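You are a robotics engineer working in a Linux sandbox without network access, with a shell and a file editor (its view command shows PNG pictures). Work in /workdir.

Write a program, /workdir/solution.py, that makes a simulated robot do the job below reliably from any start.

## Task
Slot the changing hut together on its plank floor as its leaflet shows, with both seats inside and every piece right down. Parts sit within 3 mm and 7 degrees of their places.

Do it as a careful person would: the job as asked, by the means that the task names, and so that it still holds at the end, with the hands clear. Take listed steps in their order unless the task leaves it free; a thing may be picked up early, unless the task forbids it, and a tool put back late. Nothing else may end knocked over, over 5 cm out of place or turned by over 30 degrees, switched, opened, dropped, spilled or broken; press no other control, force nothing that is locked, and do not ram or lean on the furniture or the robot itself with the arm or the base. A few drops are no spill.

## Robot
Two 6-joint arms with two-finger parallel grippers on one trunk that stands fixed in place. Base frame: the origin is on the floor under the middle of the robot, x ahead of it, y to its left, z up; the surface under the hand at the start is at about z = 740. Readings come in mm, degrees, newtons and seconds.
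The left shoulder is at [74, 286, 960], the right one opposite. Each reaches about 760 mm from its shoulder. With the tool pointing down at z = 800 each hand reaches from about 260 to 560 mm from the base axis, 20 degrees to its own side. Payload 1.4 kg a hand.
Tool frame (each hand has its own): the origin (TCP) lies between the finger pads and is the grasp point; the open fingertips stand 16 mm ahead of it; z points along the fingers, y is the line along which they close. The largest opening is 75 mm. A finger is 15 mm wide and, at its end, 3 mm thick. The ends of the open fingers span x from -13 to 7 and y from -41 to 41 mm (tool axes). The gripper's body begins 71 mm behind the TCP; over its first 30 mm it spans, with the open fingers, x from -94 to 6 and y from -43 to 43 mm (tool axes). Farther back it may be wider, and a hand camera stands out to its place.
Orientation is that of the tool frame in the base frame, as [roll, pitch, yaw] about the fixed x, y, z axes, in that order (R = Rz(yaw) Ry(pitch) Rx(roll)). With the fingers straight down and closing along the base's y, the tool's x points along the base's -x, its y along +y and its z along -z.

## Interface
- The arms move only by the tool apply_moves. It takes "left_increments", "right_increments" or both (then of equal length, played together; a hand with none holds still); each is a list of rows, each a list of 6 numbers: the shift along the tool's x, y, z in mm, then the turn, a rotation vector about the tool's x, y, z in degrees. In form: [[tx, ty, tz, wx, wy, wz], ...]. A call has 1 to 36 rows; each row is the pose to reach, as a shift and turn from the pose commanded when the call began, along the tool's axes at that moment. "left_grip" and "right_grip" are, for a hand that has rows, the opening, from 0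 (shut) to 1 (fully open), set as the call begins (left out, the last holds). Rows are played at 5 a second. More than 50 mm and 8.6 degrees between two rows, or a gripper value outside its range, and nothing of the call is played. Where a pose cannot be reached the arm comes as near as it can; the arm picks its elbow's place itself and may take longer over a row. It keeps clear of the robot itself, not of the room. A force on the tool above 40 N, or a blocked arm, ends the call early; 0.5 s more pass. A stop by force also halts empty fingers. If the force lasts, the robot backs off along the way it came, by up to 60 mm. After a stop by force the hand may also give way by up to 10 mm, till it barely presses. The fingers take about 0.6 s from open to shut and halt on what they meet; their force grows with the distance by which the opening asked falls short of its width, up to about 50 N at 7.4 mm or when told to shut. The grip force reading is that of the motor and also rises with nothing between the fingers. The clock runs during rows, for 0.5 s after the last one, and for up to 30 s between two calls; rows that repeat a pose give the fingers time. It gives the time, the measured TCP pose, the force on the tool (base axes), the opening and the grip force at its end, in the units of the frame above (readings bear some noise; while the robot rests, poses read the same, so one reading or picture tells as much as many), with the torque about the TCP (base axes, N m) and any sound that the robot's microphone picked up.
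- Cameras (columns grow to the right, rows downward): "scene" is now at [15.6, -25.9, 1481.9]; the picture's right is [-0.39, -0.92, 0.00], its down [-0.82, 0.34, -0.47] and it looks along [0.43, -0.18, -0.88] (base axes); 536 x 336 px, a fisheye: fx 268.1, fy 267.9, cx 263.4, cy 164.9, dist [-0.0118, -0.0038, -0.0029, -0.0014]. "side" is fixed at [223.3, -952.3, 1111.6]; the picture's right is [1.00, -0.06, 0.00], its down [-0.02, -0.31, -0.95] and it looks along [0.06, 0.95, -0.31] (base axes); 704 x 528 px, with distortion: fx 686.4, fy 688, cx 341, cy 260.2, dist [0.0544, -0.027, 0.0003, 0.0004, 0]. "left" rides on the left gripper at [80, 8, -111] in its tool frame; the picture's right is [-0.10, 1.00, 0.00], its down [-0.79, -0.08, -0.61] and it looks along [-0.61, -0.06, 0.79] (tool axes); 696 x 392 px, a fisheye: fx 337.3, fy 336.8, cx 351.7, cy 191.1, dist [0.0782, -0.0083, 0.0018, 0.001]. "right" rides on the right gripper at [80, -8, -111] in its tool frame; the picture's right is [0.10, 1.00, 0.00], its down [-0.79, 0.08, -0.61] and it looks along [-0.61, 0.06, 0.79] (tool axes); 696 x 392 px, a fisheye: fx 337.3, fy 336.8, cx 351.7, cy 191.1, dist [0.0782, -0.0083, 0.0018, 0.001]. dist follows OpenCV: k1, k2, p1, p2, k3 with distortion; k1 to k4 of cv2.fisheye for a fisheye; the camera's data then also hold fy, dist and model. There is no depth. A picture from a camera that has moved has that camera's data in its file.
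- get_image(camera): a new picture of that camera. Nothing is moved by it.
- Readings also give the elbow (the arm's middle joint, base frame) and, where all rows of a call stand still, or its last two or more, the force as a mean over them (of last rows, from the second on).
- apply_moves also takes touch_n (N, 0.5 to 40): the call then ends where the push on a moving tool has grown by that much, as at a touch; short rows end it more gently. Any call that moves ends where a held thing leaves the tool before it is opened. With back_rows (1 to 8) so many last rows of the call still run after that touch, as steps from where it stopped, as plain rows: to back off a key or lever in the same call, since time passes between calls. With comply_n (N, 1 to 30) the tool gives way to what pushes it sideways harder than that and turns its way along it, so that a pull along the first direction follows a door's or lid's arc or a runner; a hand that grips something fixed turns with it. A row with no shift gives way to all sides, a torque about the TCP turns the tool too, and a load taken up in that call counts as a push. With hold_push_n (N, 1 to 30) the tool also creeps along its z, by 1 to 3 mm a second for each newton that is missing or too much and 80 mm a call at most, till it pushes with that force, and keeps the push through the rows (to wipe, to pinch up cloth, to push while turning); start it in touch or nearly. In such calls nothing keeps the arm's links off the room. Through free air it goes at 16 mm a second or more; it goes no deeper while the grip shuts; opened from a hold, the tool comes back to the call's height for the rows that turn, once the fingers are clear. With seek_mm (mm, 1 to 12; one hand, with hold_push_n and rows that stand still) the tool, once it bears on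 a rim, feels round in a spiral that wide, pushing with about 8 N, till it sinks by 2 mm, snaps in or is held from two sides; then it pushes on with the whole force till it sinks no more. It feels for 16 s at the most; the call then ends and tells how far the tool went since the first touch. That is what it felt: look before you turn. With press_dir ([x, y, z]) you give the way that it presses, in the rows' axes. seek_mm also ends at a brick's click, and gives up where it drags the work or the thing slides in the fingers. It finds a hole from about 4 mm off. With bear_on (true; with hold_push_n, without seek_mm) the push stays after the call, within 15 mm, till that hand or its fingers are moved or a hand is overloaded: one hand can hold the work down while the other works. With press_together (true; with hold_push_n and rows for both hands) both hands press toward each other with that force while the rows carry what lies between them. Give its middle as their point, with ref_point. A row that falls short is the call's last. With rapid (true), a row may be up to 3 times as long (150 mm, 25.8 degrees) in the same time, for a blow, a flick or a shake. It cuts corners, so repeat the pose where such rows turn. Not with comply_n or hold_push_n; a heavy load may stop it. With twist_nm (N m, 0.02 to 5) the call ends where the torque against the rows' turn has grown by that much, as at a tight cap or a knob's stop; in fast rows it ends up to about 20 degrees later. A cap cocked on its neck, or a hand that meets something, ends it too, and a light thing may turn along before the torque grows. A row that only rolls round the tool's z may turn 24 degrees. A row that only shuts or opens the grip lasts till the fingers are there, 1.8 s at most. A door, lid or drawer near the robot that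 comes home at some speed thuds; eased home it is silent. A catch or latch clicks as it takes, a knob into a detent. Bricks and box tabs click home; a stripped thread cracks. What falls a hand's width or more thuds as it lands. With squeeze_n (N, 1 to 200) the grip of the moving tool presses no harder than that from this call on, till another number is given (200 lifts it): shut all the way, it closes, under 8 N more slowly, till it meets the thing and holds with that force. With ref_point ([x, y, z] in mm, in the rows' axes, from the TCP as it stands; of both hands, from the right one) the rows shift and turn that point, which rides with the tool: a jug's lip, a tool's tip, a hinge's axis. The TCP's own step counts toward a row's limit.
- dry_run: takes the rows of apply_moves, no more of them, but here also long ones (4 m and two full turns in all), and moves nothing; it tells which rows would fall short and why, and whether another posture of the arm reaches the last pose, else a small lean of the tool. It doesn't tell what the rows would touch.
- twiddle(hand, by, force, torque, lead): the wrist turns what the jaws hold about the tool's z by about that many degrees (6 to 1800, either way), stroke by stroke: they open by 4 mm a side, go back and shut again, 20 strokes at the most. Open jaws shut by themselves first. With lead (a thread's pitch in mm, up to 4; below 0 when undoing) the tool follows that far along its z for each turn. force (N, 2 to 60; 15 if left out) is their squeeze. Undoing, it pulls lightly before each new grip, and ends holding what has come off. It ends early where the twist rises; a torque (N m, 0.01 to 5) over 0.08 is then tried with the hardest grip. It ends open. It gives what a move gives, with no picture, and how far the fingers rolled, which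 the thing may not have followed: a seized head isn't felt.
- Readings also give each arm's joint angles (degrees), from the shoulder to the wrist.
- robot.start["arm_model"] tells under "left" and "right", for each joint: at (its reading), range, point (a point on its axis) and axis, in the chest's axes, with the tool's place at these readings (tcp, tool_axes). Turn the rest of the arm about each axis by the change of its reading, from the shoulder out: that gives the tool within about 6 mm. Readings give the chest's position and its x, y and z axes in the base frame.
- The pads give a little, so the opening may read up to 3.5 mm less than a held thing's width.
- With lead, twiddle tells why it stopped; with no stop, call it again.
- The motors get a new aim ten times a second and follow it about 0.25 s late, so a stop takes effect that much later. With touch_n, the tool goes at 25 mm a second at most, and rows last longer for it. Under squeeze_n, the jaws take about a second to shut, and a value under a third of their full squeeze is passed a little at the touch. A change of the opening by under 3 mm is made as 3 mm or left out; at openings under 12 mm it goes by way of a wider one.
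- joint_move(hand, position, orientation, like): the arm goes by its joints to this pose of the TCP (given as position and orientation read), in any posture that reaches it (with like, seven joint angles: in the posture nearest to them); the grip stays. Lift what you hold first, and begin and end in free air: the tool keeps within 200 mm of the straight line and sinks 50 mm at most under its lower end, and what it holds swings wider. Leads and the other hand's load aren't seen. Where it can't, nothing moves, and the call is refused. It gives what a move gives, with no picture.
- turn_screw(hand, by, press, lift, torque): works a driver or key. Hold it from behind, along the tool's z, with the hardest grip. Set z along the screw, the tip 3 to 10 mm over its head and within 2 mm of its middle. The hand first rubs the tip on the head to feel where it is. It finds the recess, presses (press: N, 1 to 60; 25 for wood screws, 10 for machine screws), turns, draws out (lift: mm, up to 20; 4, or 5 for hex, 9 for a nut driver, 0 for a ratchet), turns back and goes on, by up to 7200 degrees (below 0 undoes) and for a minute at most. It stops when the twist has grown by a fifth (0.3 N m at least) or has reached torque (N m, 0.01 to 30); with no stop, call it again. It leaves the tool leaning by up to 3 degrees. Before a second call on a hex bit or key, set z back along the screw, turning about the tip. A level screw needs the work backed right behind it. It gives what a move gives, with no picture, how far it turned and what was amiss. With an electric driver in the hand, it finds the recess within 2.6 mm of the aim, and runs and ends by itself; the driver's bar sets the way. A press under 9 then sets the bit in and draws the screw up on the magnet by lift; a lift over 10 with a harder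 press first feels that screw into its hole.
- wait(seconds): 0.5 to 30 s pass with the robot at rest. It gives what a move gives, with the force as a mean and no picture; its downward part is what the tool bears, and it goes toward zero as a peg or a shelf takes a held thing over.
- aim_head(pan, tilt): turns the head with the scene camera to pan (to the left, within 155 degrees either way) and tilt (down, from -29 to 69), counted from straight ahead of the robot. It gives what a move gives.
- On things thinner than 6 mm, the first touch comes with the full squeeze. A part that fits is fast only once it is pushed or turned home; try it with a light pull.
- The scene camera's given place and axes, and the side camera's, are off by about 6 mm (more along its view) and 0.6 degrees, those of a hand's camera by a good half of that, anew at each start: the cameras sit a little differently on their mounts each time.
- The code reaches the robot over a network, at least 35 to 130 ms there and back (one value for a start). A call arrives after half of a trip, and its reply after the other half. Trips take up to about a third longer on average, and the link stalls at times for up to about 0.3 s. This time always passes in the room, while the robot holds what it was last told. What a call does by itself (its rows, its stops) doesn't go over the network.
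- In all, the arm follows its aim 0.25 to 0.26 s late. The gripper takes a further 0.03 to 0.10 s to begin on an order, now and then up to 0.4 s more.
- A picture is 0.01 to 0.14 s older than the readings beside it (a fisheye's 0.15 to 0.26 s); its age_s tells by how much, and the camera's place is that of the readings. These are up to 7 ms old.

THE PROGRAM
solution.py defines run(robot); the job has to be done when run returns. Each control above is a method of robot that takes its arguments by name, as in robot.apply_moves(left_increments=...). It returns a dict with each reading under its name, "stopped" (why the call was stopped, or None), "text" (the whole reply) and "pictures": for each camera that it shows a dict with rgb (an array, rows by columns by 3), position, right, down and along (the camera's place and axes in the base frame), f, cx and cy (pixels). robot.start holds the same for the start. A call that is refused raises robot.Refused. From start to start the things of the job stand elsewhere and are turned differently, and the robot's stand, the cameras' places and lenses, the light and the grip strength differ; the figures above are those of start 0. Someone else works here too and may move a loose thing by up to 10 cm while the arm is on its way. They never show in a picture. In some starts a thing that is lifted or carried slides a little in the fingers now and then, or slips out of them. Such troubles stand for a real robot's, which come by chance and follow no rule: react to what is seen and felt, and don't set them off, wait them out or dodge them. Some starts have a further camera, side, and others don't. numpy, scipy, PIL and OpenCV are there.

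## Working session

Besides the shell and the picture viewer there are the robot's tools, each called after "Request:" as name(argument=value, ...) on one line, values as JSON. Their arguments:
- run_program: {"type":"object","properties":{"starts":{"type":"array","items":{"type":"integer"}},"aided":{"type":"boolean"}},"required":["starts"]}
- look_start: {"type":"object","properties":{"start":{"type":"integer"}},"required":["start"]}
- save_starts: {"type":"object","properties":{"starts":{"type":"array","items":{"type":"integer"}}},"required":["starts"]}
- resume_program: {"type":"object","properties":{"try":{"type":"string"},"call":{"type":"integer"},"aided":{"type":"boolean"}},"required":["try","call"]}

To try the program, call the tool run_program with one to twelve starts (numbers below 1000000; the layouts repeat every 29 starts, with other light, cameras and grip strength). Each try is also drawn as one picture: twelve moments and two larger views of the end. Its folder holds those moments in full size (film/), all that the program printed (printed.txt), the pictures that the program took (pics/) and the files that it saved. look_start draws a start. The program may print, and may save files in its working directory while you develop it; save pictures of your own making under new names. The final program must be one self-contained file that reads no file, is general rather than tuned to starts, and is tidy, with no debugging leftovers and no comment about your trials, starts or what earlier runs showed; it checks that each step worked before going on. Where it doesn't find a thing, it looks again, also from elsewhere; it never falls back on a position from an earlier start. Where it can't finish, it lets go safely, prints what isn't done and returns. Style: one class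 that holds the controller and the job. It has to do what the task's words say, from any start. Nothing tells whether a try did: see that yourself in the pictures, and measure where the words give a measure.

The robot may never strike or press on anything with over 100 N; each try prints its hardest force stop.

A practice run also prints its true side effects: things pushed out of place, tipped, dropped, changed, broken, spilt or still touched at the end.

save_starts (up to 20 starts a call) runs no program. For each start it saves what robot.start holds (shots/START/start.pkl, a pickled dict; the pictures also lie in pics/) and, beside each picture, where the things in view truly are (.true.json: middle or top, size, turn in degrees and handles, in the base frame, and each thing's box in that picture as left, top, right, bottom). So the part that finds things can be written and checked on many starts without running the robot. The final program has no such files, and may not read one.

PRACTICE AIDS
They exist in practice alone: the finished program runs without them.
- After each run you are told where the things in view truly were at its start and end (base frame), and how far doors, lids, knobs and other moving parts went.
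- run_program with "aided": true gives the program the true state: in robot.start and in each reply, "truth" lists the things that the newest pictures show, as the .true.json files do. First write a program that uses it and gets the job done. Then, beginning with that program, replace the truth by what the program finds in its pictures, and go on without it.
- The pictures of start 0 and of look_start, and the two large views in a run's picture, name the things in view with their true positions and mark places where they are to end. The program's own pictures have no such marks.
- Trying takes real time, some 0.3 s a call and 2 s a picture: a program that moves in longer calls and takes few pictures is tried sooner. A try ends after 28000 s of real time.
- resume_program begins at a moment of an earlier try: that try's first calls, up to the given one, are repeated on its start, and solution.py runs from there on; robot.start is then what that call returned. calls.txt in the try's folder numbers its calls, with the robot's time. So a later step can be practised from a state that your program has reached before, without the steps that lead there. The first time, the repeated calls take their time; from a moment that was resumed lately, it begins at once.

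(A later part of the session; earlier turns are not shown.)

```bash
cd /workdir; cat dev/src/10_job.py
```

```text
class HutBuilder:
    """The controller for both arms, and the job."""

    def __init__(self, robot):
        self.robot = robot
        self.lenses = {}
        self.base = flat(-435, 30, -762)                # the robot's base frame; a guess until the board is found
        self.lost = False                               # the last look did not show the board where it was thought to be
        self.board, self.beam = body(shape(board_faces()), SAME), body(shape(box(*BEAM, BLACK)), self.base, masks=True)
        self.finger = {side: shape(finger_faces(side)) for side in (-1, 1)}
        self.finger_skin = {side: skin(finger_faces(side), 4) for side in (-1, 1)}
        self.palm, self.palm_skin = [shape(faces) for faces in palm_blocks()], skin(sum(palm_blocks(), []), 10)
        self.parts = leaflet_steps()
        self.floor, *self.steps = self.parts
        self.arms = [self.arm_of(name) for name in ("left", "right")]

    # ------------------------------------------------------------- the job

    def build(self):
        """Goes through the leaflet, and again for any piece that a later one has disturbed."""
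        try:
            for arm in self.arms:
                self.hurry(arm, list(np.linspace(arm.aim, PARKED, 20)))
            self.get_bearings()
            self.draw_nearer()
            for part in self.steps * 3:
                self.install(part)
        except Trouble as trouble:
            print(f"Stopped: {trouble}.")
        for arm in self.arms:
            with suppress(Trouble):
                self.travel(arm, PARKED)
        undone = [part.name for part in self.steps if not self.sits(part)]
        print(f"Not in place: {', '.join(undone)}." if undone else "The hut is built.")

    def get_bearings(self):
        """Finds the work board, and how each free hand and its camera truly lie."""
        for arm in self.arms:
            self.travel(arm, PARKED)
        self.find_board()
        for arm, side in zip(self.arms, (1, -1)):
            if arm.part:
                continue
            for angles in self.lookouts(arm, np.array([-60, 130 * side, 0]), side * np.array([-20, -50, 0]), (10, 30)):
                self.travel(arm, angles)
                if not arm.mounted:
                    self.find_camera(arm)
                if arm.mounted and self.look([arm])[0].found:
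                    break
            else:
                raise Trouble(f"the {arm.name} hand's camera does not show the work board")

    def draw_nearer(self):
        """If the back wall's rack is out of easy reach, draws the board's end a little nearer by the wall in front."""
        arm, (back, front) = self.arms[1], [part for part in self.steps if part.name.endswith("wall")]
        way = min((inv(self.base) @ back.pose)[0, 3] - EASY_REACH, 50)
        if way < 15:
            return
        self.survey()
        moves = [self.taking(arm, front, grip, front.pose) for grip in grips_at([(0, 50, 0)], 3, 20)]
        move = min(moves, key=lambda move: move.cost + move.grip.cost)
        if move.cost == np.inf:
            return
        with suppress(Trouble):
            self.grasp(move)
            start = aim = arm.tool
            for _ in range(5):
                rest = way + difference(start, arm.tool)[0]
                if rest > 4:
                    aim = frame((-min(rest, 30), 0, 0)) @ aim
                    self.glide(arm, aim)
        if arm.part:
            self.base = self.beam.pose = frame(-difference(start, arm.tool)[:3]) @ self.base
            self.let_go(move)
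        front.pose, front.seen = move.source, False
        self.get_bearings()

    def install(self, part):
        """Takes one piece to its place in the hut, unless it sits there, and tries again after any trouble."""
        move = None
        for _ in range(16):
            try:
                self.survey()
                if not self.holder(part):
                    if part.host:
                        self.install(part.host)
                    if self.sits(part):
                        return
                    move = self.plan(part)
                    self.pick(move)
                self.put(move)
            except Trouble as trouble:
                print(f"The {part.name}: {trouble}.")
                part.troubles.append(str(trouble))
                hopeless = part.troubles.count(str(trouble)) >= 4
                if self.lost:
                    with suppress(Trouble):
                        self.get_bearings()
                if move:
                    self.recover(move, hopeless or len(part.troubles) % 2 == 0)
                if hopeless:
                    break
        if self.holder(part):
            self.recover(move, True)
        if not self.sits(part):
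            raise Trouble(f"the {part.name} would not go in")

    def holder(self, part):
        return next((arm for arm in self.arms if arm.part is part), None)

    def recover(self, move, put_back):
        """Counts a trouble against the grip, feels whether the piece is still held, and may set it down again."""
        arm, part = move.arm, move.part
        move.grip.cost += 1.5
        with suppress(Trouble):
            if arm.part:
                self.fingers(arm, 0)
                if arm.gap < .8:
                    arm.part, part.seen = None, False
            if arm.part and put_back:
                stops = self.free(part, sum(part.stops, [])) if part.lies else []
                costs = [self.placing(arm, part, self.true_grip(move), stop).cost - 4 * stop[2, 2] for stop in stops]
                goal = (stops + [move.source])[np.argmin(costs + [99])]
                self.put(Record(**dict(vars(move), goal=goal)), False)
        with suppress(Trouble):
            if arm.part and put_back:
                self.let_go(move)

    @staticmethod
    def true_grip(move):
        return Record(pose=inv(move.arm.hold), width=move.grip.width)

    @staticmethod
    def recognised(part):
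        """Whether the last look has shown a piece. A faint likeness will do for one that can't lie just anyhow."""
        return part.seen or not part.lies and part.score > .15

    def check_scene(self):
        if self.lost or not self.floor.seen:
            raise Trouble("the work board or the plank floor has moved")

    def grasp(self, move):
        """Looks at the piece from close by and takes hold of it, gently at first."""
        arm, part, grip = move.arm, move.part, move.grip
        self.fingers(arm, self.opening(arm, part, grip, move.postures[0]))
        self.travel(arm, move.postures[2])
        spread = (3, 3, 1.5, 1, 1, 3) if part.loose else (.3, .3, .3, 1.5, part.swivel, part.swivel)
        for scale in 1, 3:
            self.look([arm], part, np.multiply(scale, spread))
            self.check_scene()
            if self.recognised(part):
                break
        if not self.recognised(part) or norm(difference(move.source, part.pose)) > 12:
            raise Trouble("it is no longer where it was seen")
        try:
            self.reach(arm, part.pose @ move.approach)
            for force in 7, 200:
                self.fingers(arm, 0, squeeze_n=force)
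            if not max(.8, grip.width - 4) < arm.gap < grip.width + 2:
                raise Trouble("the fingers missed it")
        except Trouble:
            part.seen = False
            self.let_go(move)
            raise
        arm.part, arm.hold = part, self.squared(part, inv(arm.tool) @ part.pose, inv(grip.pose))

    def pick(self, move):
        """Takes hold of the piece and lifts it, unless it only has to be set right."""
        self.grasp(move)
        if not self.over(move.part, move.goal):
            self.lift(move.arm, self.lifted(move.part, move.arm.tool))

    @staticmethod
    def squared(part, hold, planned):
        """How a piece lies in the hand once the pads have pressed it into their middle plane. A pole keeps its turn."""
        step, pole = difference(planned, hold), planned[:3, 2] * bool(part.host)
        return displaced(planned, step * (1, 0, 1, 0, 1, 0) + np.r_[0, 0, 0, pole * (pole @ step[3:])])

    def lift(self, arm, goal):
        """Raises the tool from where it truly is to the goal, and wiggles it if its piece sticks."""
        self.relax(arm)
        self.glide(arm, goal)
        for more in 0, 6, 12, 18:
            if arm.tool[2, 3] > goal[2, 3] - 10:
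                return
            self.shake(arm, [arm.aim, self.solve(arm, raised(goal, more), arm.aim)[0]], 2)
        raise Trouble("it sticks")

    @staticmethod
    def over(part, goal):
        """Whether a piece is so near its place that it can be brought there in a straight line."""
        miss = difference(goal, part.pose)
        return norm(miss[:2]) < 25 and norm(miss[3:]) < 15

    @staticmethod
    def miss(part, goal):
        """How far a piece's feet are beside their place, and how far the highest is over it."""
        misses = apply(part.pose, part.feet) - apply(goal, part.feet)
        return Record(beside=misses[:, :2].mean(0), height=misses[:, 2].max())

    @contextmanager
    def watched(self, move):
        """Has the free hand look on, if there is room for it, and gives the hands whose cameras see the work."""
        watcher, path = self.other(move.arm), self.way_to_watch(move)
        if path is None:
            yield [move.arm]
            return
        try:
            self.fingers(watcher, 75)
            self.hurry(watcher, path)
            yield [watcher, move.arm]
        finally:
            self.hurry(watcher, path[np.abs(np.array(path) - watcher.aim).max(1).argmin()::-1])

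    def put(self, move, wary=True):
        """Carries the piece over its place, sinks it home, lets go and looks how it sits."""
        arm, part, goal = move.arm, move.part, move.goal
        final = self.final(part, goal)
        if not self.over(part, goal):
            posture = self.solve(arm, goal, NEUTRAL, arm.hold)[0]
            self.travel(arm, self.solve(arm, self.hover(part, goal), posture, arm.hold)[0])
        with self.watched(move) as eyes:
            self.check_hold(eyes, part)
            self.check_scene()
            if wary and self.miss(part, goal).height > part.guides[0][0]:
                self.check_grip(move)
            for guide in part.guides:
                self.enter(arm, goal, eyes, *guide)
            self.press_home(arm, goal, eyes)
            if part.play and final:
                self.centre(arm, goal, eyes)
            self.let_go(move)
            part.loose = bool(part.lies) and not final
            if part.host and final:
                self.look(eyes, part.host, (1, 1, 1, .5, .5, .5))
            self.look(eyes, part, (1, 1, 1.5, 2.5, 2.5, 1 + 2 * part.swivel))
        for flag in self.steps:
            if flag.host and (flag is part or flag.host is part and self.over(flag, flag.goals[0])):
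                flag.seen = False       # its turn only shows from above
        self.survey()
        if final and not self.sits(part):
            raise Trouble("it does not sit right")

    def check_hold(self, eyes, part, improve=True):
        """Finds how the piece lies in the fingers, and where the piece is that it is to go into."""
        if part.host and self.over(part, part.goals[0]):
            self.look(eyes, part.host, (3, 1.5, 1, 1, 1, 1), improve)
            if not self.sits(part.host, (5.5, 5.5, 7)):
                raise Trouble(f"the {part.host.name} has moved")
        for scale in 1, 3:
            swivel = part.swivel * (scale if part.lies else 1)
            self.look(eyes, part, (3 * scale, max(.5, swivel / 3), 3 * scale, swivel, 2.5 * scale, swivel), improve)
            if part.seen:
                return

    def check_grip(self, move):
        """Makes sure that the piece was seen in the hand, and that the hand has room to put it in as it lies there."""
        if not self.recognised(move.part):
            raise Trouble("it is not to be seen in the hand")
        grip = self.true_grip(move)
        if norm(difference(grip.pose, move.grip.pose)[3:]) > 8:
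            if self.placing(move.arm, move.part, grip, move.goal).cost == np.inf:
                raise Trouble("it lies askew in the hand")

    def enter(self, arm, goal, eyes, top, through, *sway):
        """Lowers the held piece through a guide. Where it misses, it aims anew and may feel about with a sway."""
        part, aside = arm.part, np.zeros(3)
        for attempt in range(8):
            miss = self.miss(part, goal)
            if miss.height < through and norm(miss.beside) < 6:
                return
            if miss.height < top + 8:
                self.lift(arm, raised(arm.tool, top + 15 - miss.height))
            if attempt == 7:
                break
            if attempt:
                self.glide(arm, raised(goal, top + 15), arm.hold)
                self.check_hold(eyes, part)
            aim = frame(aside) @ goal
            self.glide(arm, raised(aim, top + 15), arm.hold)
            self.glide(arm, raised(aim, through - 3), arm.hold, 3)
            if any(sway):
                if attempt and self.miss(part, goal).height > through:
                    turns = np.linspace(0, 2 * np.pi, 17)[1:, None] * (1, 2) * (-1) ** attempt
                    places = np.c_[sway * np.sin(turns), np.linspace(top - 1, top - 9, 16)]
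                    self.urge(arm, [aim @ frame(place) for place in places], 12)
                self.urge(arm, [raised(aim, through - 10)], 2 if attempt else 4)
            self.check_hold(eyes, part, False)
            spiral = np.array([np.cos(2.4 * attempt), np.sin(2.4 * attempt)])
            aside[:2] = .6 * np.clip(difference(part.pose, aim)[:2], -4, 4) + min(.5 * attempt, 1.2) * spiral
        self.glide(arm, self.hover(part, goal), arm.hold)
        raise Trouble("it does not slip in")

    def urge(self, arm, poses, swings):
        """Takes the held piece through poses close by: with a shake or, where it is in a piece that yields, slowly."""
        path = [arm.aim]
        for pose in poses:
            path.append(self.solve(arm, pose, path[-1], arm.hold)[0])
        if arm.part.host:
            self.follow(arm, path, 3)
        else:
            self.shake(arm, path, swings)

    def press_home(self, arm, goal, eyes):
        """Presses the held piece down till it is home, it sinks no more, or the fingertips are on the ground."""
        miss = self.miss(arm.part, goal)
        for depth in 6, 6, 9, 12:
            tips = apply(arm.tool, [(-6, 0, 16), (6, 0, 16)])[:, 2].min() - self.ground(*arm.tool[:2, 3])
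            if min(miss.height, tips) < 1.5:
                return
            self.urge(arm, [raised(goal, max(miss.height - 30, -depth / (2 if arm.part.host else 1)))], 4)
            self.check_hold(eyes, arm.part, False)
            before, miss = miss, self.miss(arm.part, goal)
            if before.height - .4 < miss.height < 2.6:
                return

    def centre(self, arm, goal, eyes):
        """Centres a piece that has play along the ridge, or its host by it, aiming beyond by some of what was missed."""
        part, aim = arm.part, raised(goal, .5)
        for share in 0, .6, .5, .4, .4:
            miss = difference(part.pose, goal)
            if part.host:
                miss[1] = min((difference(part.host.pose, place) for place in part.host.goals), key=norm)[1]
            if abs(miss[1]) < 1.1 and abs(miss[5]) < 1.5:
                return
            aim = displaced(aim, (share or bool(part.host)) * miss * (0, 1, 0, 0, 0, 1))
            self.urge(arm, [aim], 2)
            self.check_hold(eyes, part, False)

    def let_go(self, move):
        """Eases the arm, opens the fingers and draws them straight back."""
        arm = move.arm
        self.relax(arm)
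        self.fingers(arm, self.opening(arm, move.part, move.grip, arm.angles), squeeze_n=200)
        arm.part = None
        self.glide(arm, withdrawn(arm.tool))

    def sits(self, part, slack=None):
        """Whether a piece was seen right down in its place. In its slot it may lean by as much as the slot lets it."""
        slack = slack or np.minimum(part.slack + len(part.troubles) * np.array([.15, .15, .5]), (3.3, 3, 6.5))
        for goal in part.goals * part.seen:
            miss, turn = self.miss(part, goal), difference(goal, part.pose)[3:]
            if max(norm(miss.beside / slack[:2]), abs(turn[2]) / slack[2], abs(miss.height) / 3, norm(turn[:2]) / 7.5) < 1:
                return True
        return False
```

```bash
cd /workdir; cat dev/src/15_arms.py dev/src/17_plan.py
```

```text
    # ---------------------------------------------------------------- arms

    def arm_of(self, name):
        """An arm's geometry, and what is known so far of how its true place differs from its readings."""
        start = self.robot.start
        model = start["arm_model"][name]
        chest, tool = frame(start["chest position"]), frame(model["tcp"])
        chest[:3, :3], tool[:3, :3] = (Rotation.from_matrix(np.transpose(axes)).as_matrix()
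                                       for axes in (start["chest axes"], model["tool_axes"]))
        axes, limits = np.array(model["axis"])[JOINTS], np.array(model["range"])[JOINTS]
        doubts = [2] * 6 + [0, .3, .4, 1.5, 1.5, 0] + [.5] * 6 + [0] * 6 + [1.5] * 3 + [.4] * 3
        arm = Record(name=name, chest=chest, flange=tool, axes=axes / norm(axes, axis=1, keepdims=True),
                     points=np.array(model["point"])[JOINTS], rest=np.array(model["at"])[JOINTS],
                     low=limits[:, 0] + (3, 3, 25, 2, 3, 3), high=limits[:, 1] - (3, 3, 3, 2, 3, 3),
                     errors=np.zeros(len(doubts)), doubt=np.diag(np.square(doubts)), rest_error=np.zeros(6),
                     seen=NEUTRAL, mounted=False, part=None, hold=None)
        self.read(arm, start)
        arm.aim = arm.angles
        arm.mount = inv(self.posture(arm, arm.angles).read) @ self.base @ self.view_of(name, start["pictures"][name]).reading
        return arm

    def posture(self, arm, angles):
        """Where the motors put the tool at these angles (read), and where it then truly is (tool)."""
        pose, axes, points = self.base @ arm.chest, np.empty((6, 3)), np.empty((6, 3))
        for i, turn in enumerate(angles - arm.rest):
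            axes[i], points[i] = pose[:3, :3] @ arm.axes[i], apply(pose, arm.points[i])
            joint = frame(turn=arm.axes[i] * turn)
            joint[:3, 3] = arm.points[i] - joint[:3, :3] @ arm.points[i]
            pose = pose @ joint
        read = pose @ arm.flange
        rates = twists(axes, points, read[:3, 3])
        masses = np.array([points[2], points[3], apply(read, (-35, 0, -100))])
        levers = cross(axes[:, None], masses - points[:, None])[..., 2]
        loads = (levers * (np.arange(6)[:, None] < (2, 3, 6))).sum(1) / 100
        shifts, own = np.eye(6), np.zeros((6, 6))
        shifts[:, 3:] = twists(np.eye(3), 0, read[:3, 3])
        own[:3, :3] = own[3:, 3:] = read[:3, :3]
        terms = np.hstack([rates, rates * loads, rates * (angles - NEUTRAL) / 100, shifts, own])
        nearness = np.exp(-((angles - arm.seen) ** 2).sum() / 40 ** 2)
        return Record(read=read, tool=displaced(read, terms @ arm.errors + nearness * arm.rest_error),
                      axes=axes, points=points, rates=rates, terms=terms, friction=FRICTION + DRAG * np.abs(loads))

    def spread(self, arm):
        """How far the tool may be from where it is thought to be, as a covariance."""
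        terms = self.posture(arm, arm.angles).terms
        return terms @ arm.doubt @ terms.T + np.diag(np.square([.9] * 3 + [.3] * 3))

    def learn(self, arm, tool, improve):
        """Takes note of the tool's true pose; with improve, also of the joints' offsets and sag that it tells of."""
        posture = self.posture(arm, arm.angles)
        error = difference(posture.read, tool)
        if improve:
            gain = arm.doubt @ posture.terms.T @ inv(self.spread(arm))
            arm.errors = arm.errors + gain @ (error - posture.terms @ arm.errors)
            arm.doubt = arm.doubt - gain @ posture.terms @ arm.doubt
        arm.rest_error, arm.seen = error - posture.terms @ arm.errors, arm.angles
        self.update(arm)

    def update(self, arm):
        arm.tool = self.posture(arm, arm.angles).tool
        if arm.part:
            arm.part.pose = arm.tool @ arm.hold

    def read(self, arm, reply):
        """Takes an arm's readings. The tool's pose is read more finely than the joints, so it refines them."""
        pose = frame(reply[arm.name + "_position"])
        pose[:3, :3] = Rotation.from_euler("xyz", reply[arm.name + "_orientation"], degrees=True).as_matrix()
        angles = np.array(reply[arm.name + "_joint angles"])[JOINTS]
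        posture = self.posture(arm, angles)
        miss = posture.rates.T @ difference(posture.read, self.base @ pose)
        arm.angles = angles + np.linalg.solve(posture.rates.T @ posture.rates + np.eye(6), miss)
        arm.gap = reply[arm.name + "_finger_gap"]
        self.update(arm)

    def solve(self, arm, goal, angles=NEUTRAL, hold=SAME):
        """Joint angles that bring the tool, or what it holds, to the goal, and the miss. At a limit the turn gives way."""
        weights = np.array([1, 1, 1, .3, .3, .3])
        for turn in range(30):
            posture = self.posture(arm, angles)
            pose = posture.tool @ hold
            miss, rates = difference(pose, goal), twists(posture.axes, posture.points, pose[:3, 3]) * weights[:, None]
            for _ in range(4):
                step = np.linalg.solve(rates.T @ rates + 1e-3 * np.eye(6), rates.T @ (miss * weights))
                blocked = (angles <= arm.low) & (step < 0) | (angles >= arm.high) & (step > 0)
                if not blocked.any():
                    break
                rates[:, blocked] = 0
            size = np.abs(step).max()
            angles = np.clip(angles + step * 20 / max(size, 20), arm.low, arm.high)
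            if size < .02 or turn > 8 and size < .01 * norm(miss):
                break
        return angles, miss

    # -------------------------------------------------------------- moving

    def play(self, arm, path, **options):
        """Commands one set of joint angles after the other, with rows between them where a step is too long."""
        path = [arm.aim] + list(path)
        path = [angles for a, b, step in zip(path, path[1:], np.diff(self.lengths(arm, path)))
                for angles in np.linspace(a, b, int(step / 41) + 2)[1:]]
        for first in range(0, len(path), 36):
            command = inv(self.posture(arm, arm.aim).read)
            rows = [six(command @ self.posture(arm, angles).read).tolist() for angles in path[first:first + 36]]
            try:
                reply = self.robot.apply_moves(**{arm.name + "_increments": rows}, **options)
            except self.robot.Refused as refusal:
                raise Trouble(f"the {arm.name} arm refused a move ({refusal})") from None
            arm.aim = path[first + len(rows) - 1]
            for each in self.arms:
                self.read(each, reply)
            if reply["stopped"] or "out of reach" in reply["text"]:
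                short = norm(difference(self.posture(arm, arm.aim).tool, arm.tool)[:3])
                self.anchor()
                if reply["stopped"] or short > 15:
                    raise Trouble(f"the {arm.name} arm stopped short ({reply['stopped'] or 'out of reach'})")

    def anchor(self):
        """Sends both arms to where they are, so that their commands are known again."""
        for arm in self.arms:
            arm.aim = arm.angles
            pose, like = inv(self.base) @ self.posture(arm, arm.aim).read, np.zeros(7)
            like[JOINTS] = arm.aim
            with suppress(self.robot.Refused):
                self.robot.joint_move(hand=arm.name, position=pose[:3, 3].tolist(), like=like.tolist(),
                                      orientation=Rotation.from_matrix(pose[:3, :3]).as_euler("xyz", True).tolist())

    def relax(self, arm):
        """Commands an arm to where it is, so that it stops pressing."""
        self.play(arm, [arm.angles])

    def lengths(self, arm, path):
        """The way along a path, in mm, with a degree counted as 5 mm."""
        poses = [self.posture(arm, angles).read for angles in path]
        steps = np.array([difference(a, b) for a, b in zip(poses, poses[1:])]).reshape(-1, 2, 3)
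        return np.r_[0, np.cumsum((norm(steps, axis=2) * (1, 5)).max(1) + 1e-6)]

    def follow(self, arm, path, pace):
        """Goes along a path by about pace mm a row, leading each joint by what its friction holds it back."""
        lengths = self.lengths(arm, path)
        if lengths[-1] < 1:
            return
        speeds = np.ones(int(lengths[-1] / pace) + 3)
        speeds[[0, -1]], speeds[[1, -2]] = .3, .7
        rows = between(path, lengths, np.r_[0, np.cumsum(speeds)] * lengths[-1] / speeds.sum())
        rows = [row + .9 * self.posture(arm, row).friction * np.clip(step / .03, -1, 1)
                for row, step in zip(rows[1:], np.diff(rows, axis=0))]
        self.play(arm, rows + [rows[-1], path[-1]])

    def hurry(self, arm, path):
        """Follows a path through free air, and makes sure that the arm has got to its end."""
        self.follow(arm, path, 28)
        if np.abs(arm.aim - arm.angles).max() > 4:
            self.anchor()
            raise Trouble(f"the {arm.name} arm did not get where it was sent")

    def shake(self, arm, path, swings):
        """Goes along a short path, swinging the joints to and fro so that friction does not hold them off it."""
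        posture, count = self.posture(arm, path[-1]), 4 * swings
        axes, ticks = posture.axes, np.arange(count + 8)
        signs = np.sign([1, 1, -axes[1] @ axes[2], -axes[1] @ axes[3], 1, -axes[0] @ axes[5] + 1e-9])
        sizes = np.interp(ticks, (0, count, count + 8), (1.4, 1.15, .7)) * np.resize([-1, -1, 1, 1], len(ticks))
        rows = between(path, np.linspace(0, count, len(path)), ticks) + sizes[:, None] * signs * posture.friction
        self.play(arm, list(rows) + [path[-1]])

    def line(self, arm, angles, goal, hold=SAME):
        """Joint angles along the straight line from a posture to a goal."""
        start = self.posture(arm, angles).tool @ hold
        step, path = difference(start, goal), [angles]
        for share in np.linspace(0, 1, int(norm(step[:3]) / 15) + 2)[1:]:
            path.append(self.solve(arm, displaced(start, share * step), path[-1], hold)[0])
        return path

    def glide(self, arm, goal, hold=SAME, pace=8):
        """Brings the tool, or what it holds, straight and slowly to the goal."""
        self.follow(arm, self.line(arm, arm.aim, goal, hold), pace)

    def reach(self, arm, goal):
        """Glides the tool along its fingers to the goal, and takes a new run-up while it comes to rest off it."""
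        aim = goal
        for allowed in 2, 2.5, 3, 3.5, 6:
            self.glide(arm, aim @ frame((0, 0, -18)))
            self.glide(arm, aim, pace=3)
            miss = apply(inv(goal), arm.tool[:3, 3])
            if norm(miss) < allowed:
                return
            if miss[2] < -12:
                break
            aim = aim @ frame(-.7 * miss)
        raise Trouble("something is in the fingers' way")

    def travel(self, arm, angles):
        """Takes an arm to a posture by a clear way, after the other arm has made room."""
        for mover, goal in [(self.other(arm), PARKED)] * (angles is not PARKED) + [(arm, angles)]:
            if np.abs(mover.aim - goal).max() > 2:
                path = self.route(mover, goal)
                if path is None:
                    raise Trouble(f"the {mover.name} arm has no clear way")
                self.hurry(mover, path)

    def fingers(self, arm, gap, **options):
        self.play(arm, [arm.aim] * 3, **{arm.name + "_grip": min(gap / 75, 1)}, **options)

    def other(self, arm):
        return self.arms[arm is self.arms[0]]

    # ------------------------------------------------------------ planning

    def hand(self, tool, gap):
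        """The bodies of a gripper. A narrow gap lies in the fingers' shadow, so it is drawn shut."""
        fingers = [body(mesh, tool @ frame((0, side * width / 2, 0)), masks=True)
                   for width in [gap] + [0] * int(gap < 8) for side, mesh in self.finger.items()]
        return fingers + [body(mesh, tool, masks=True) for mesh in self.palm]

    def bulk(self, arm, angles, gap):
        """An arm as convex solids, with the room that the other arm has to leave it."""
        posture = self.posture(arm, angles)
        joints = np.vstack([posture.points[0] - (0, 0, 60), posture.points[1:5]])
        cube = np.array(list(product((-1, 1), repeat=3)))
        ball = np.vstack([cube / np.sqrt(3), np.eye(3), -np.eye(3)])
        return ([b.shape.planes @ inv(b.pose) - (0, 0, 0, 28) for b in self.hand(posture.tool, gap)]
                + [hull(joints[i:i + 2, None] + 75 * ball) for i in range(4)])

    def obstacles(self, without=None):
        """The table with all that stands on it, room for the leaflet and the other toys, and the robot's body.

        The table and the board are taken a little smaller, as the fingertips may brush them.
        """
        leaflet = hull([(x, y, z) for y in (-900, 900) for x, z in ((140, -22), (340, 245), (340, -22))])
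        fixed = [block(*extent[:6]) + (0, 0, 0, 2) for extent in GROUND] + [leaflet, block(-400, 400, -900, -475, -22, 90)]
        return (fixed + [block(*extent) @ inv(self.base) for extent in TRUNK]
                + [p.shape.planes @ inv(p.pose) for p in self.parts if p is not without and p.pose is not None])

    @staticmethod
    def distance(points, solids):
        """For each point, about how far it is from the nearest solid."""
        planes = np.vstack(solids).astype("f4")
        heights = planes[:, :3] @ points.T.astype("f4") + planes[:, 3:]
        ends = np.cumsum([len(s) for s in solids])
        return np.min([heights[end - len(s):end].max(0) for s, end in zip(solids, ends)], 0)

    def hand_skin(self, gap):
        return np.vstack([points + (0, side * gap / 2, 0) for side, points in self.finger_skin.items()] + [self.palm_skin])

    def own_room(self, posture, gap):
        """How far a hand, as it is commanded, stays from where the robot stops it for its beam and upper arm."""
        hand = apply(posture.read, self.hand_skin(gap))
        upper_arm = np.vstack([posture.points[0], np.linspace(*posture.points[1:3], 14)])
        return min(self.distance(apply(inv(self.base), hand), [self.beam.shape.planes]).min() - 6,
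                   cdist(hand, upper_arm).min() - 52)

    def clearance(self, arm, angles, gap, solids, load=False):
        """The room around an arm, and with load around its piece. Wrist and camera are to keep more than the fingers."""
        posture, hand = self.posture(arm, angles), self.hand_skin(gap)
        links = np.vstack([np.linspace(*posture.points[i:i + 2], 8) for i in (2, 3)])
        points = [apply(posture.tool, hand), links]
        margins = [np.clip(-hand[:, 2] / 15, 0, 8), np.full(len(links), 45)]
        if load and arm.part:
            points.append(apply(posture.tool @ arm.hold, arm.part.skin))
            margins.append(np.zeros(len(points[-1])))
        room, own = (self.distance(np.vstack(points), solids) - np.concatenate(margins)).min(), self.own_room(posture, gap)
        return room if own > 0 else min(room, own)

    def route(self, arm, angles, others=()):
        """A low way up, across and down that keeps clear of everything and of these other solids, or None."""
        other = self.other(arm)
        solids = self.obstacles(arm.part) + self.bulk(other, other.angles, other.gap) + list(others)
        rooms = [self.clearance(arm, end, arm.gap, solids, True) for end in (arm.aim, angles)]
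        front = apply(self.base, (BEAM[1], 0, 0))[0]
        best, least = None, -12
        for height in 85, 110, 140, 170, 200, 240, 280, 50, -50:
            legs = []
            for end in arm.aim, angles:
                pose = self.posture(arm, end).tool
                rise = max(height - pose[2, 3], 0)
                forward = np.clip(front + 130 - pose[0, 3], 0, max(rise - 20, 0))
                legs.append(self.line(arm, end, frame((forward, 0, rise)) @ pose) if rise else [end])
            count = int(np.abs(legs[0][-1] - legs[1][-1]).max() / 2.5) + 2
            path = legs[0][:-1] + list(np.linspace(legs[0][-1], legs[1][-1], count)) + legs[1][-2::-1]
            ways = self.lengths(arm, path)
            needs = np.minimum(np.minimum(rooms[0] + .2 * ways, rooms[1] + .2 * (ways[-1] - ways)) - 2, 20)
            spare = 0
            for i in np.random.default_rng(0).permutation(len(path)):
                room = self.clearance(arm, path[i], arm.gap, solids, True)
                spare = min(spare, room - needs[i] if room >= min(needs[i], 4) else -np.inf)
                if spare <= least:
                    break
            if spare > least:
                best, least = path, spare
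            if least > -1:
                break
        return best

    def opening(self, arm, part, grip, angles):
        """How far to open the fingers round a piece: half way to where they would touch something else."""
        solids = self.obstacles(part)
        touch = next((spare for spare in range(24, 72, 4) if self.clearance(arm, angles, grip.width + spare, solids) < 0), 72)
        return grip.width + touch / 2

    @staticmethod
    def hover(part, goal):
        """Where a piece is held, clear of everything, to be looked at before it is put down."""
        return frame((-part.away, 0, part.guides[0][0] + 17)) @ goal

    @staticmethod
    def lifted(part, tool):
        """The tool after a piece is lifted: a loose one along the fingers, any other straight out of its slot."""
        return tool @ frame((0, 0, -LIFT)) if part.loose else raised(tool, LIFT)

    def stations(self, arm, tool, above):
        """Gives the joint angles and the miss for the tool at a grip, above it, and drawn back from it."""
        angles = NEUTRAL
        for pose in tool, above, withdrawn(tool):
            angles, miss = self.solve(arm, pose, angles)
            yield angles, miss

    def rate(self, arm, part, tool, above, width, give, care):
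        """The postures at one end of a move and their cost: how tilted and stretched they are, and how tight the room."""
        cost, postures = 0, []
        for (angles, miss), tilt, weight in zip(self.stations(arm, tool, above), (give, give + 5, 20), (1, .3, 0)):
            reached = norm(miss[:3]) < 1 and norm(miss[3:]) < tilt + part.leeway
            room = self.clearance(arm, angles, width + 12, self.obstacles(part)) + part.leeway if reached else 0
            if room < .5:
                return Record(cost=np.inf)
            cost += weight * (care * (max(75 - angles[2], 0) / 18) ** 2 + 8 / (room + 1)) + 8 * norm(miss[3:]) / tilt
            cost += 2 * max(1 - self.own_room(self.posture(arm, angles), width + 24) / 16, 0) ** 2
            postures.append(angles)
        return Record(cost=cost, postures=postures)

    def taking(self, arm, part, grip, source):
        """A move's first half. Close to the beam the hand may lean away from it, as far as the piece can follow."""
        cramped = (inv(self.base) @ source)[0, 3] < BEAM[1] + 90
        ways = []
        for lean in (0,) if not cramped else (0, 10, 20) if part.loose else (0, 4):
            approach = grip.pose @ frame((0, 0, lean / 4), (np.copysign(lean, (source @ grip.pose)[0, 1]), 0, 0))
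            tool = source @ approach
            way = self.rate(arm, part, tool, self.lifted(part, tool), grip.width, 16 - lean / 2, .7)
            vars(way).update(arm=arm, part=part, grip=grip, source=source, approach=approach, cost=way.cost + lean / 3)
            ways.append(way)
        return min(ways, key=lambda way: way.cost)

    def placing(self, arm, part, grip, goal):
        """A move's second half."""
        return self.rate(arm, part, goal @ grip.pose, self.hover(part, goal) @ grip.pose, grip.width, part.give, 1)

    def moves(self, part, source, goals, limit, known):
        """The moves that take a piece to one of these goals for less than the limit. known keeps the rated halves."""
        def half(rate, place):
            key = rate, arm.name, id(grip), id(place)
            if key not in known:
                known[key] = rate(arm, part, grip, place) if (place @ grip.pose)[2, 2] < -.3 else Record(cost=np.inf)
            return known[key]

        for grip, arm in product([grip for grip in part.grips if grip.cost + 1 < limit], self.arms):
            for goal in goals:
                if self.final(part, goal) and grip.cost + half(self.placing, goal).cost >= limit:
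                    continue
                move = half(self.taking, source)
                if grip.cost + move.cost >= limit:
                    break
                cost = grip.cost + move.cost + half(self.placing, goal).cost
                if cost < limit:
                    yield Record(**dict(vars(move), goal=goal, cost=cost))

    @staticmethod
    def final(part, goal):
        return any(goal is place for place in part.goals)

    def free(self, part, stops):
        """Those of the stops where the piece would stand clear of the others."""
        solids = self.obstacles(part)
        return [stop for stop in stops if self.distance(apply(raised(stop, 22), part.skin), solids).min() > 3]

    def plan(self, part):
        """A piece's next move: the first of a way whose moves are as easy as can be, with as little leeway as will do."""
        known = {}
        for part.leeway, limit in (0, 4), (0, 6), (0, 8), (0, 11), (2, 11), (0, 15), (0, 99), (2, 99), (5, 99):
            move = self.next_move(part, limit, known.setdefault(part.leeway, {}))
            if move:
                return move
        raise Trouble("no hand can take it to its place")

    def next_move(self, part, limit, known):
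        """A move to the piece's place or, with a lower limit for each further move, to a stop from which it can go on."""
        def best(goals):
            return min(self.moves(part, part.pose, goals, limit, known), key=lambda move: move.cost, default=None)

        move, onward = best(part.goals), part.goals
        for kind in [] if move else part.stops:
            limit, stops = limit - 2, [stop for stop in self.free(part, kind) if norm(difference(part.pose, stop)) > 15]
            for stop in stops:
                if (first := best([stop])) and any(self.moves(part, stop, onward, limit, known)):
                    return first
            onward = onward + stops
        return move

    def viewpoints(self, arm, point, solids, yaws, pitches, distances, sides=(0,)):
        """Clear postures in which a hand's camera sees the point just below the open fingers, or to a side of them."""
        for yaw, pitch, side in product(yaws, pitches, sides):
            turn = hand_pose((0, 0, 0), yaw, pitch)
            for distance in distances:
                sight = arm.mount[:3, 3] + distance * np.array([-.41, side, .91]) / np.hypot(1, side)
                angles, miss = self.solve(arm, frame(point - apply(turn, sight)) @ turn)
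                if norm(miss) < 5 and angles[2] > 42 and self.clearance(arm, angles, 75, solids) > 25:
                    yield angles
                    break

    def lookouts(self, arm, point, yaws, pitches, distance=290):
        """Viewpoints that keep the hand above anything that may lie on the table unseen."""
        solids = self.obstacles() + [block(-300, 200, -500, 500, -20, 60)]
        return self.viewpoints(arm, point, solids, yaws, pitches, np.add(distance, (0, 50, 110)))

    def way_to_watch(self, move):
        """The free hand's way to where its camera best sees what the working hand's own camera can't, or None."""
        arm, watcher, part, grip = move.arm, self.other(move.arm), move.part, inv(move.arm.hold)
        busy = [solid for angles, _ in self.stations(arm, move.goal @ grip, self.hover(part, move.goal) @ grip)
                for solid in self.bulk(arm, angles, 45)]
        busy += [part.shape.planes @ inv(pose) for pose in (move.goal, self.hover(part, move.goal))]
        pose = raised(move.goal, part.guides[-1][0] + 10)
        tool = pose @ grip
        things = [(part.shape, pose)] + [(b.shape, b.pose) for b in self.hand(tool, move.grip.width) + [self.beam] + [
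            p for p in self.parts if p is not part and p.pose is not None and norm(p.pose[:2, 3]) < 150]]
        point = apply(pose, (0, 0, part.skin[:, 2].mean() / 2))

        def worth(angles):
            seat = self.posture(watcher, angles).tool
            camera = seat @ watcher.mount
            own = [(b.shape, b.pose) for b in self.hand(seat, 75)]
            seen = (self.render(self.lenses[watcher.name], camera, things + own)[2] == 0).sum()
            sight = (point - camera[:3, 3]) / norm(point - camera[:3, 3])
            return np.sqrt(seen) * (.3 + abs(sight @ tool[:3, 1]))

        inward = -np.sign(self.posture(watcher, NEUTRAL).points[0, 1] - self.base[1, 3])
        postures = self.viewpoints(watcher, point, self.obstacles(part) + busy, inward * np.arange(-20, 131, 25),
                                   (10, 25, 40), (210, 260, 320, 380), (-.45, 0, .45))
        postures = sorted(postures, key=worth, reverse=True)[2 * len(part.troubles):]
        paths = (self.route(watcher, angles, busy) for angles in postures[:12])
        return next((path for path in paths if path), None)
```

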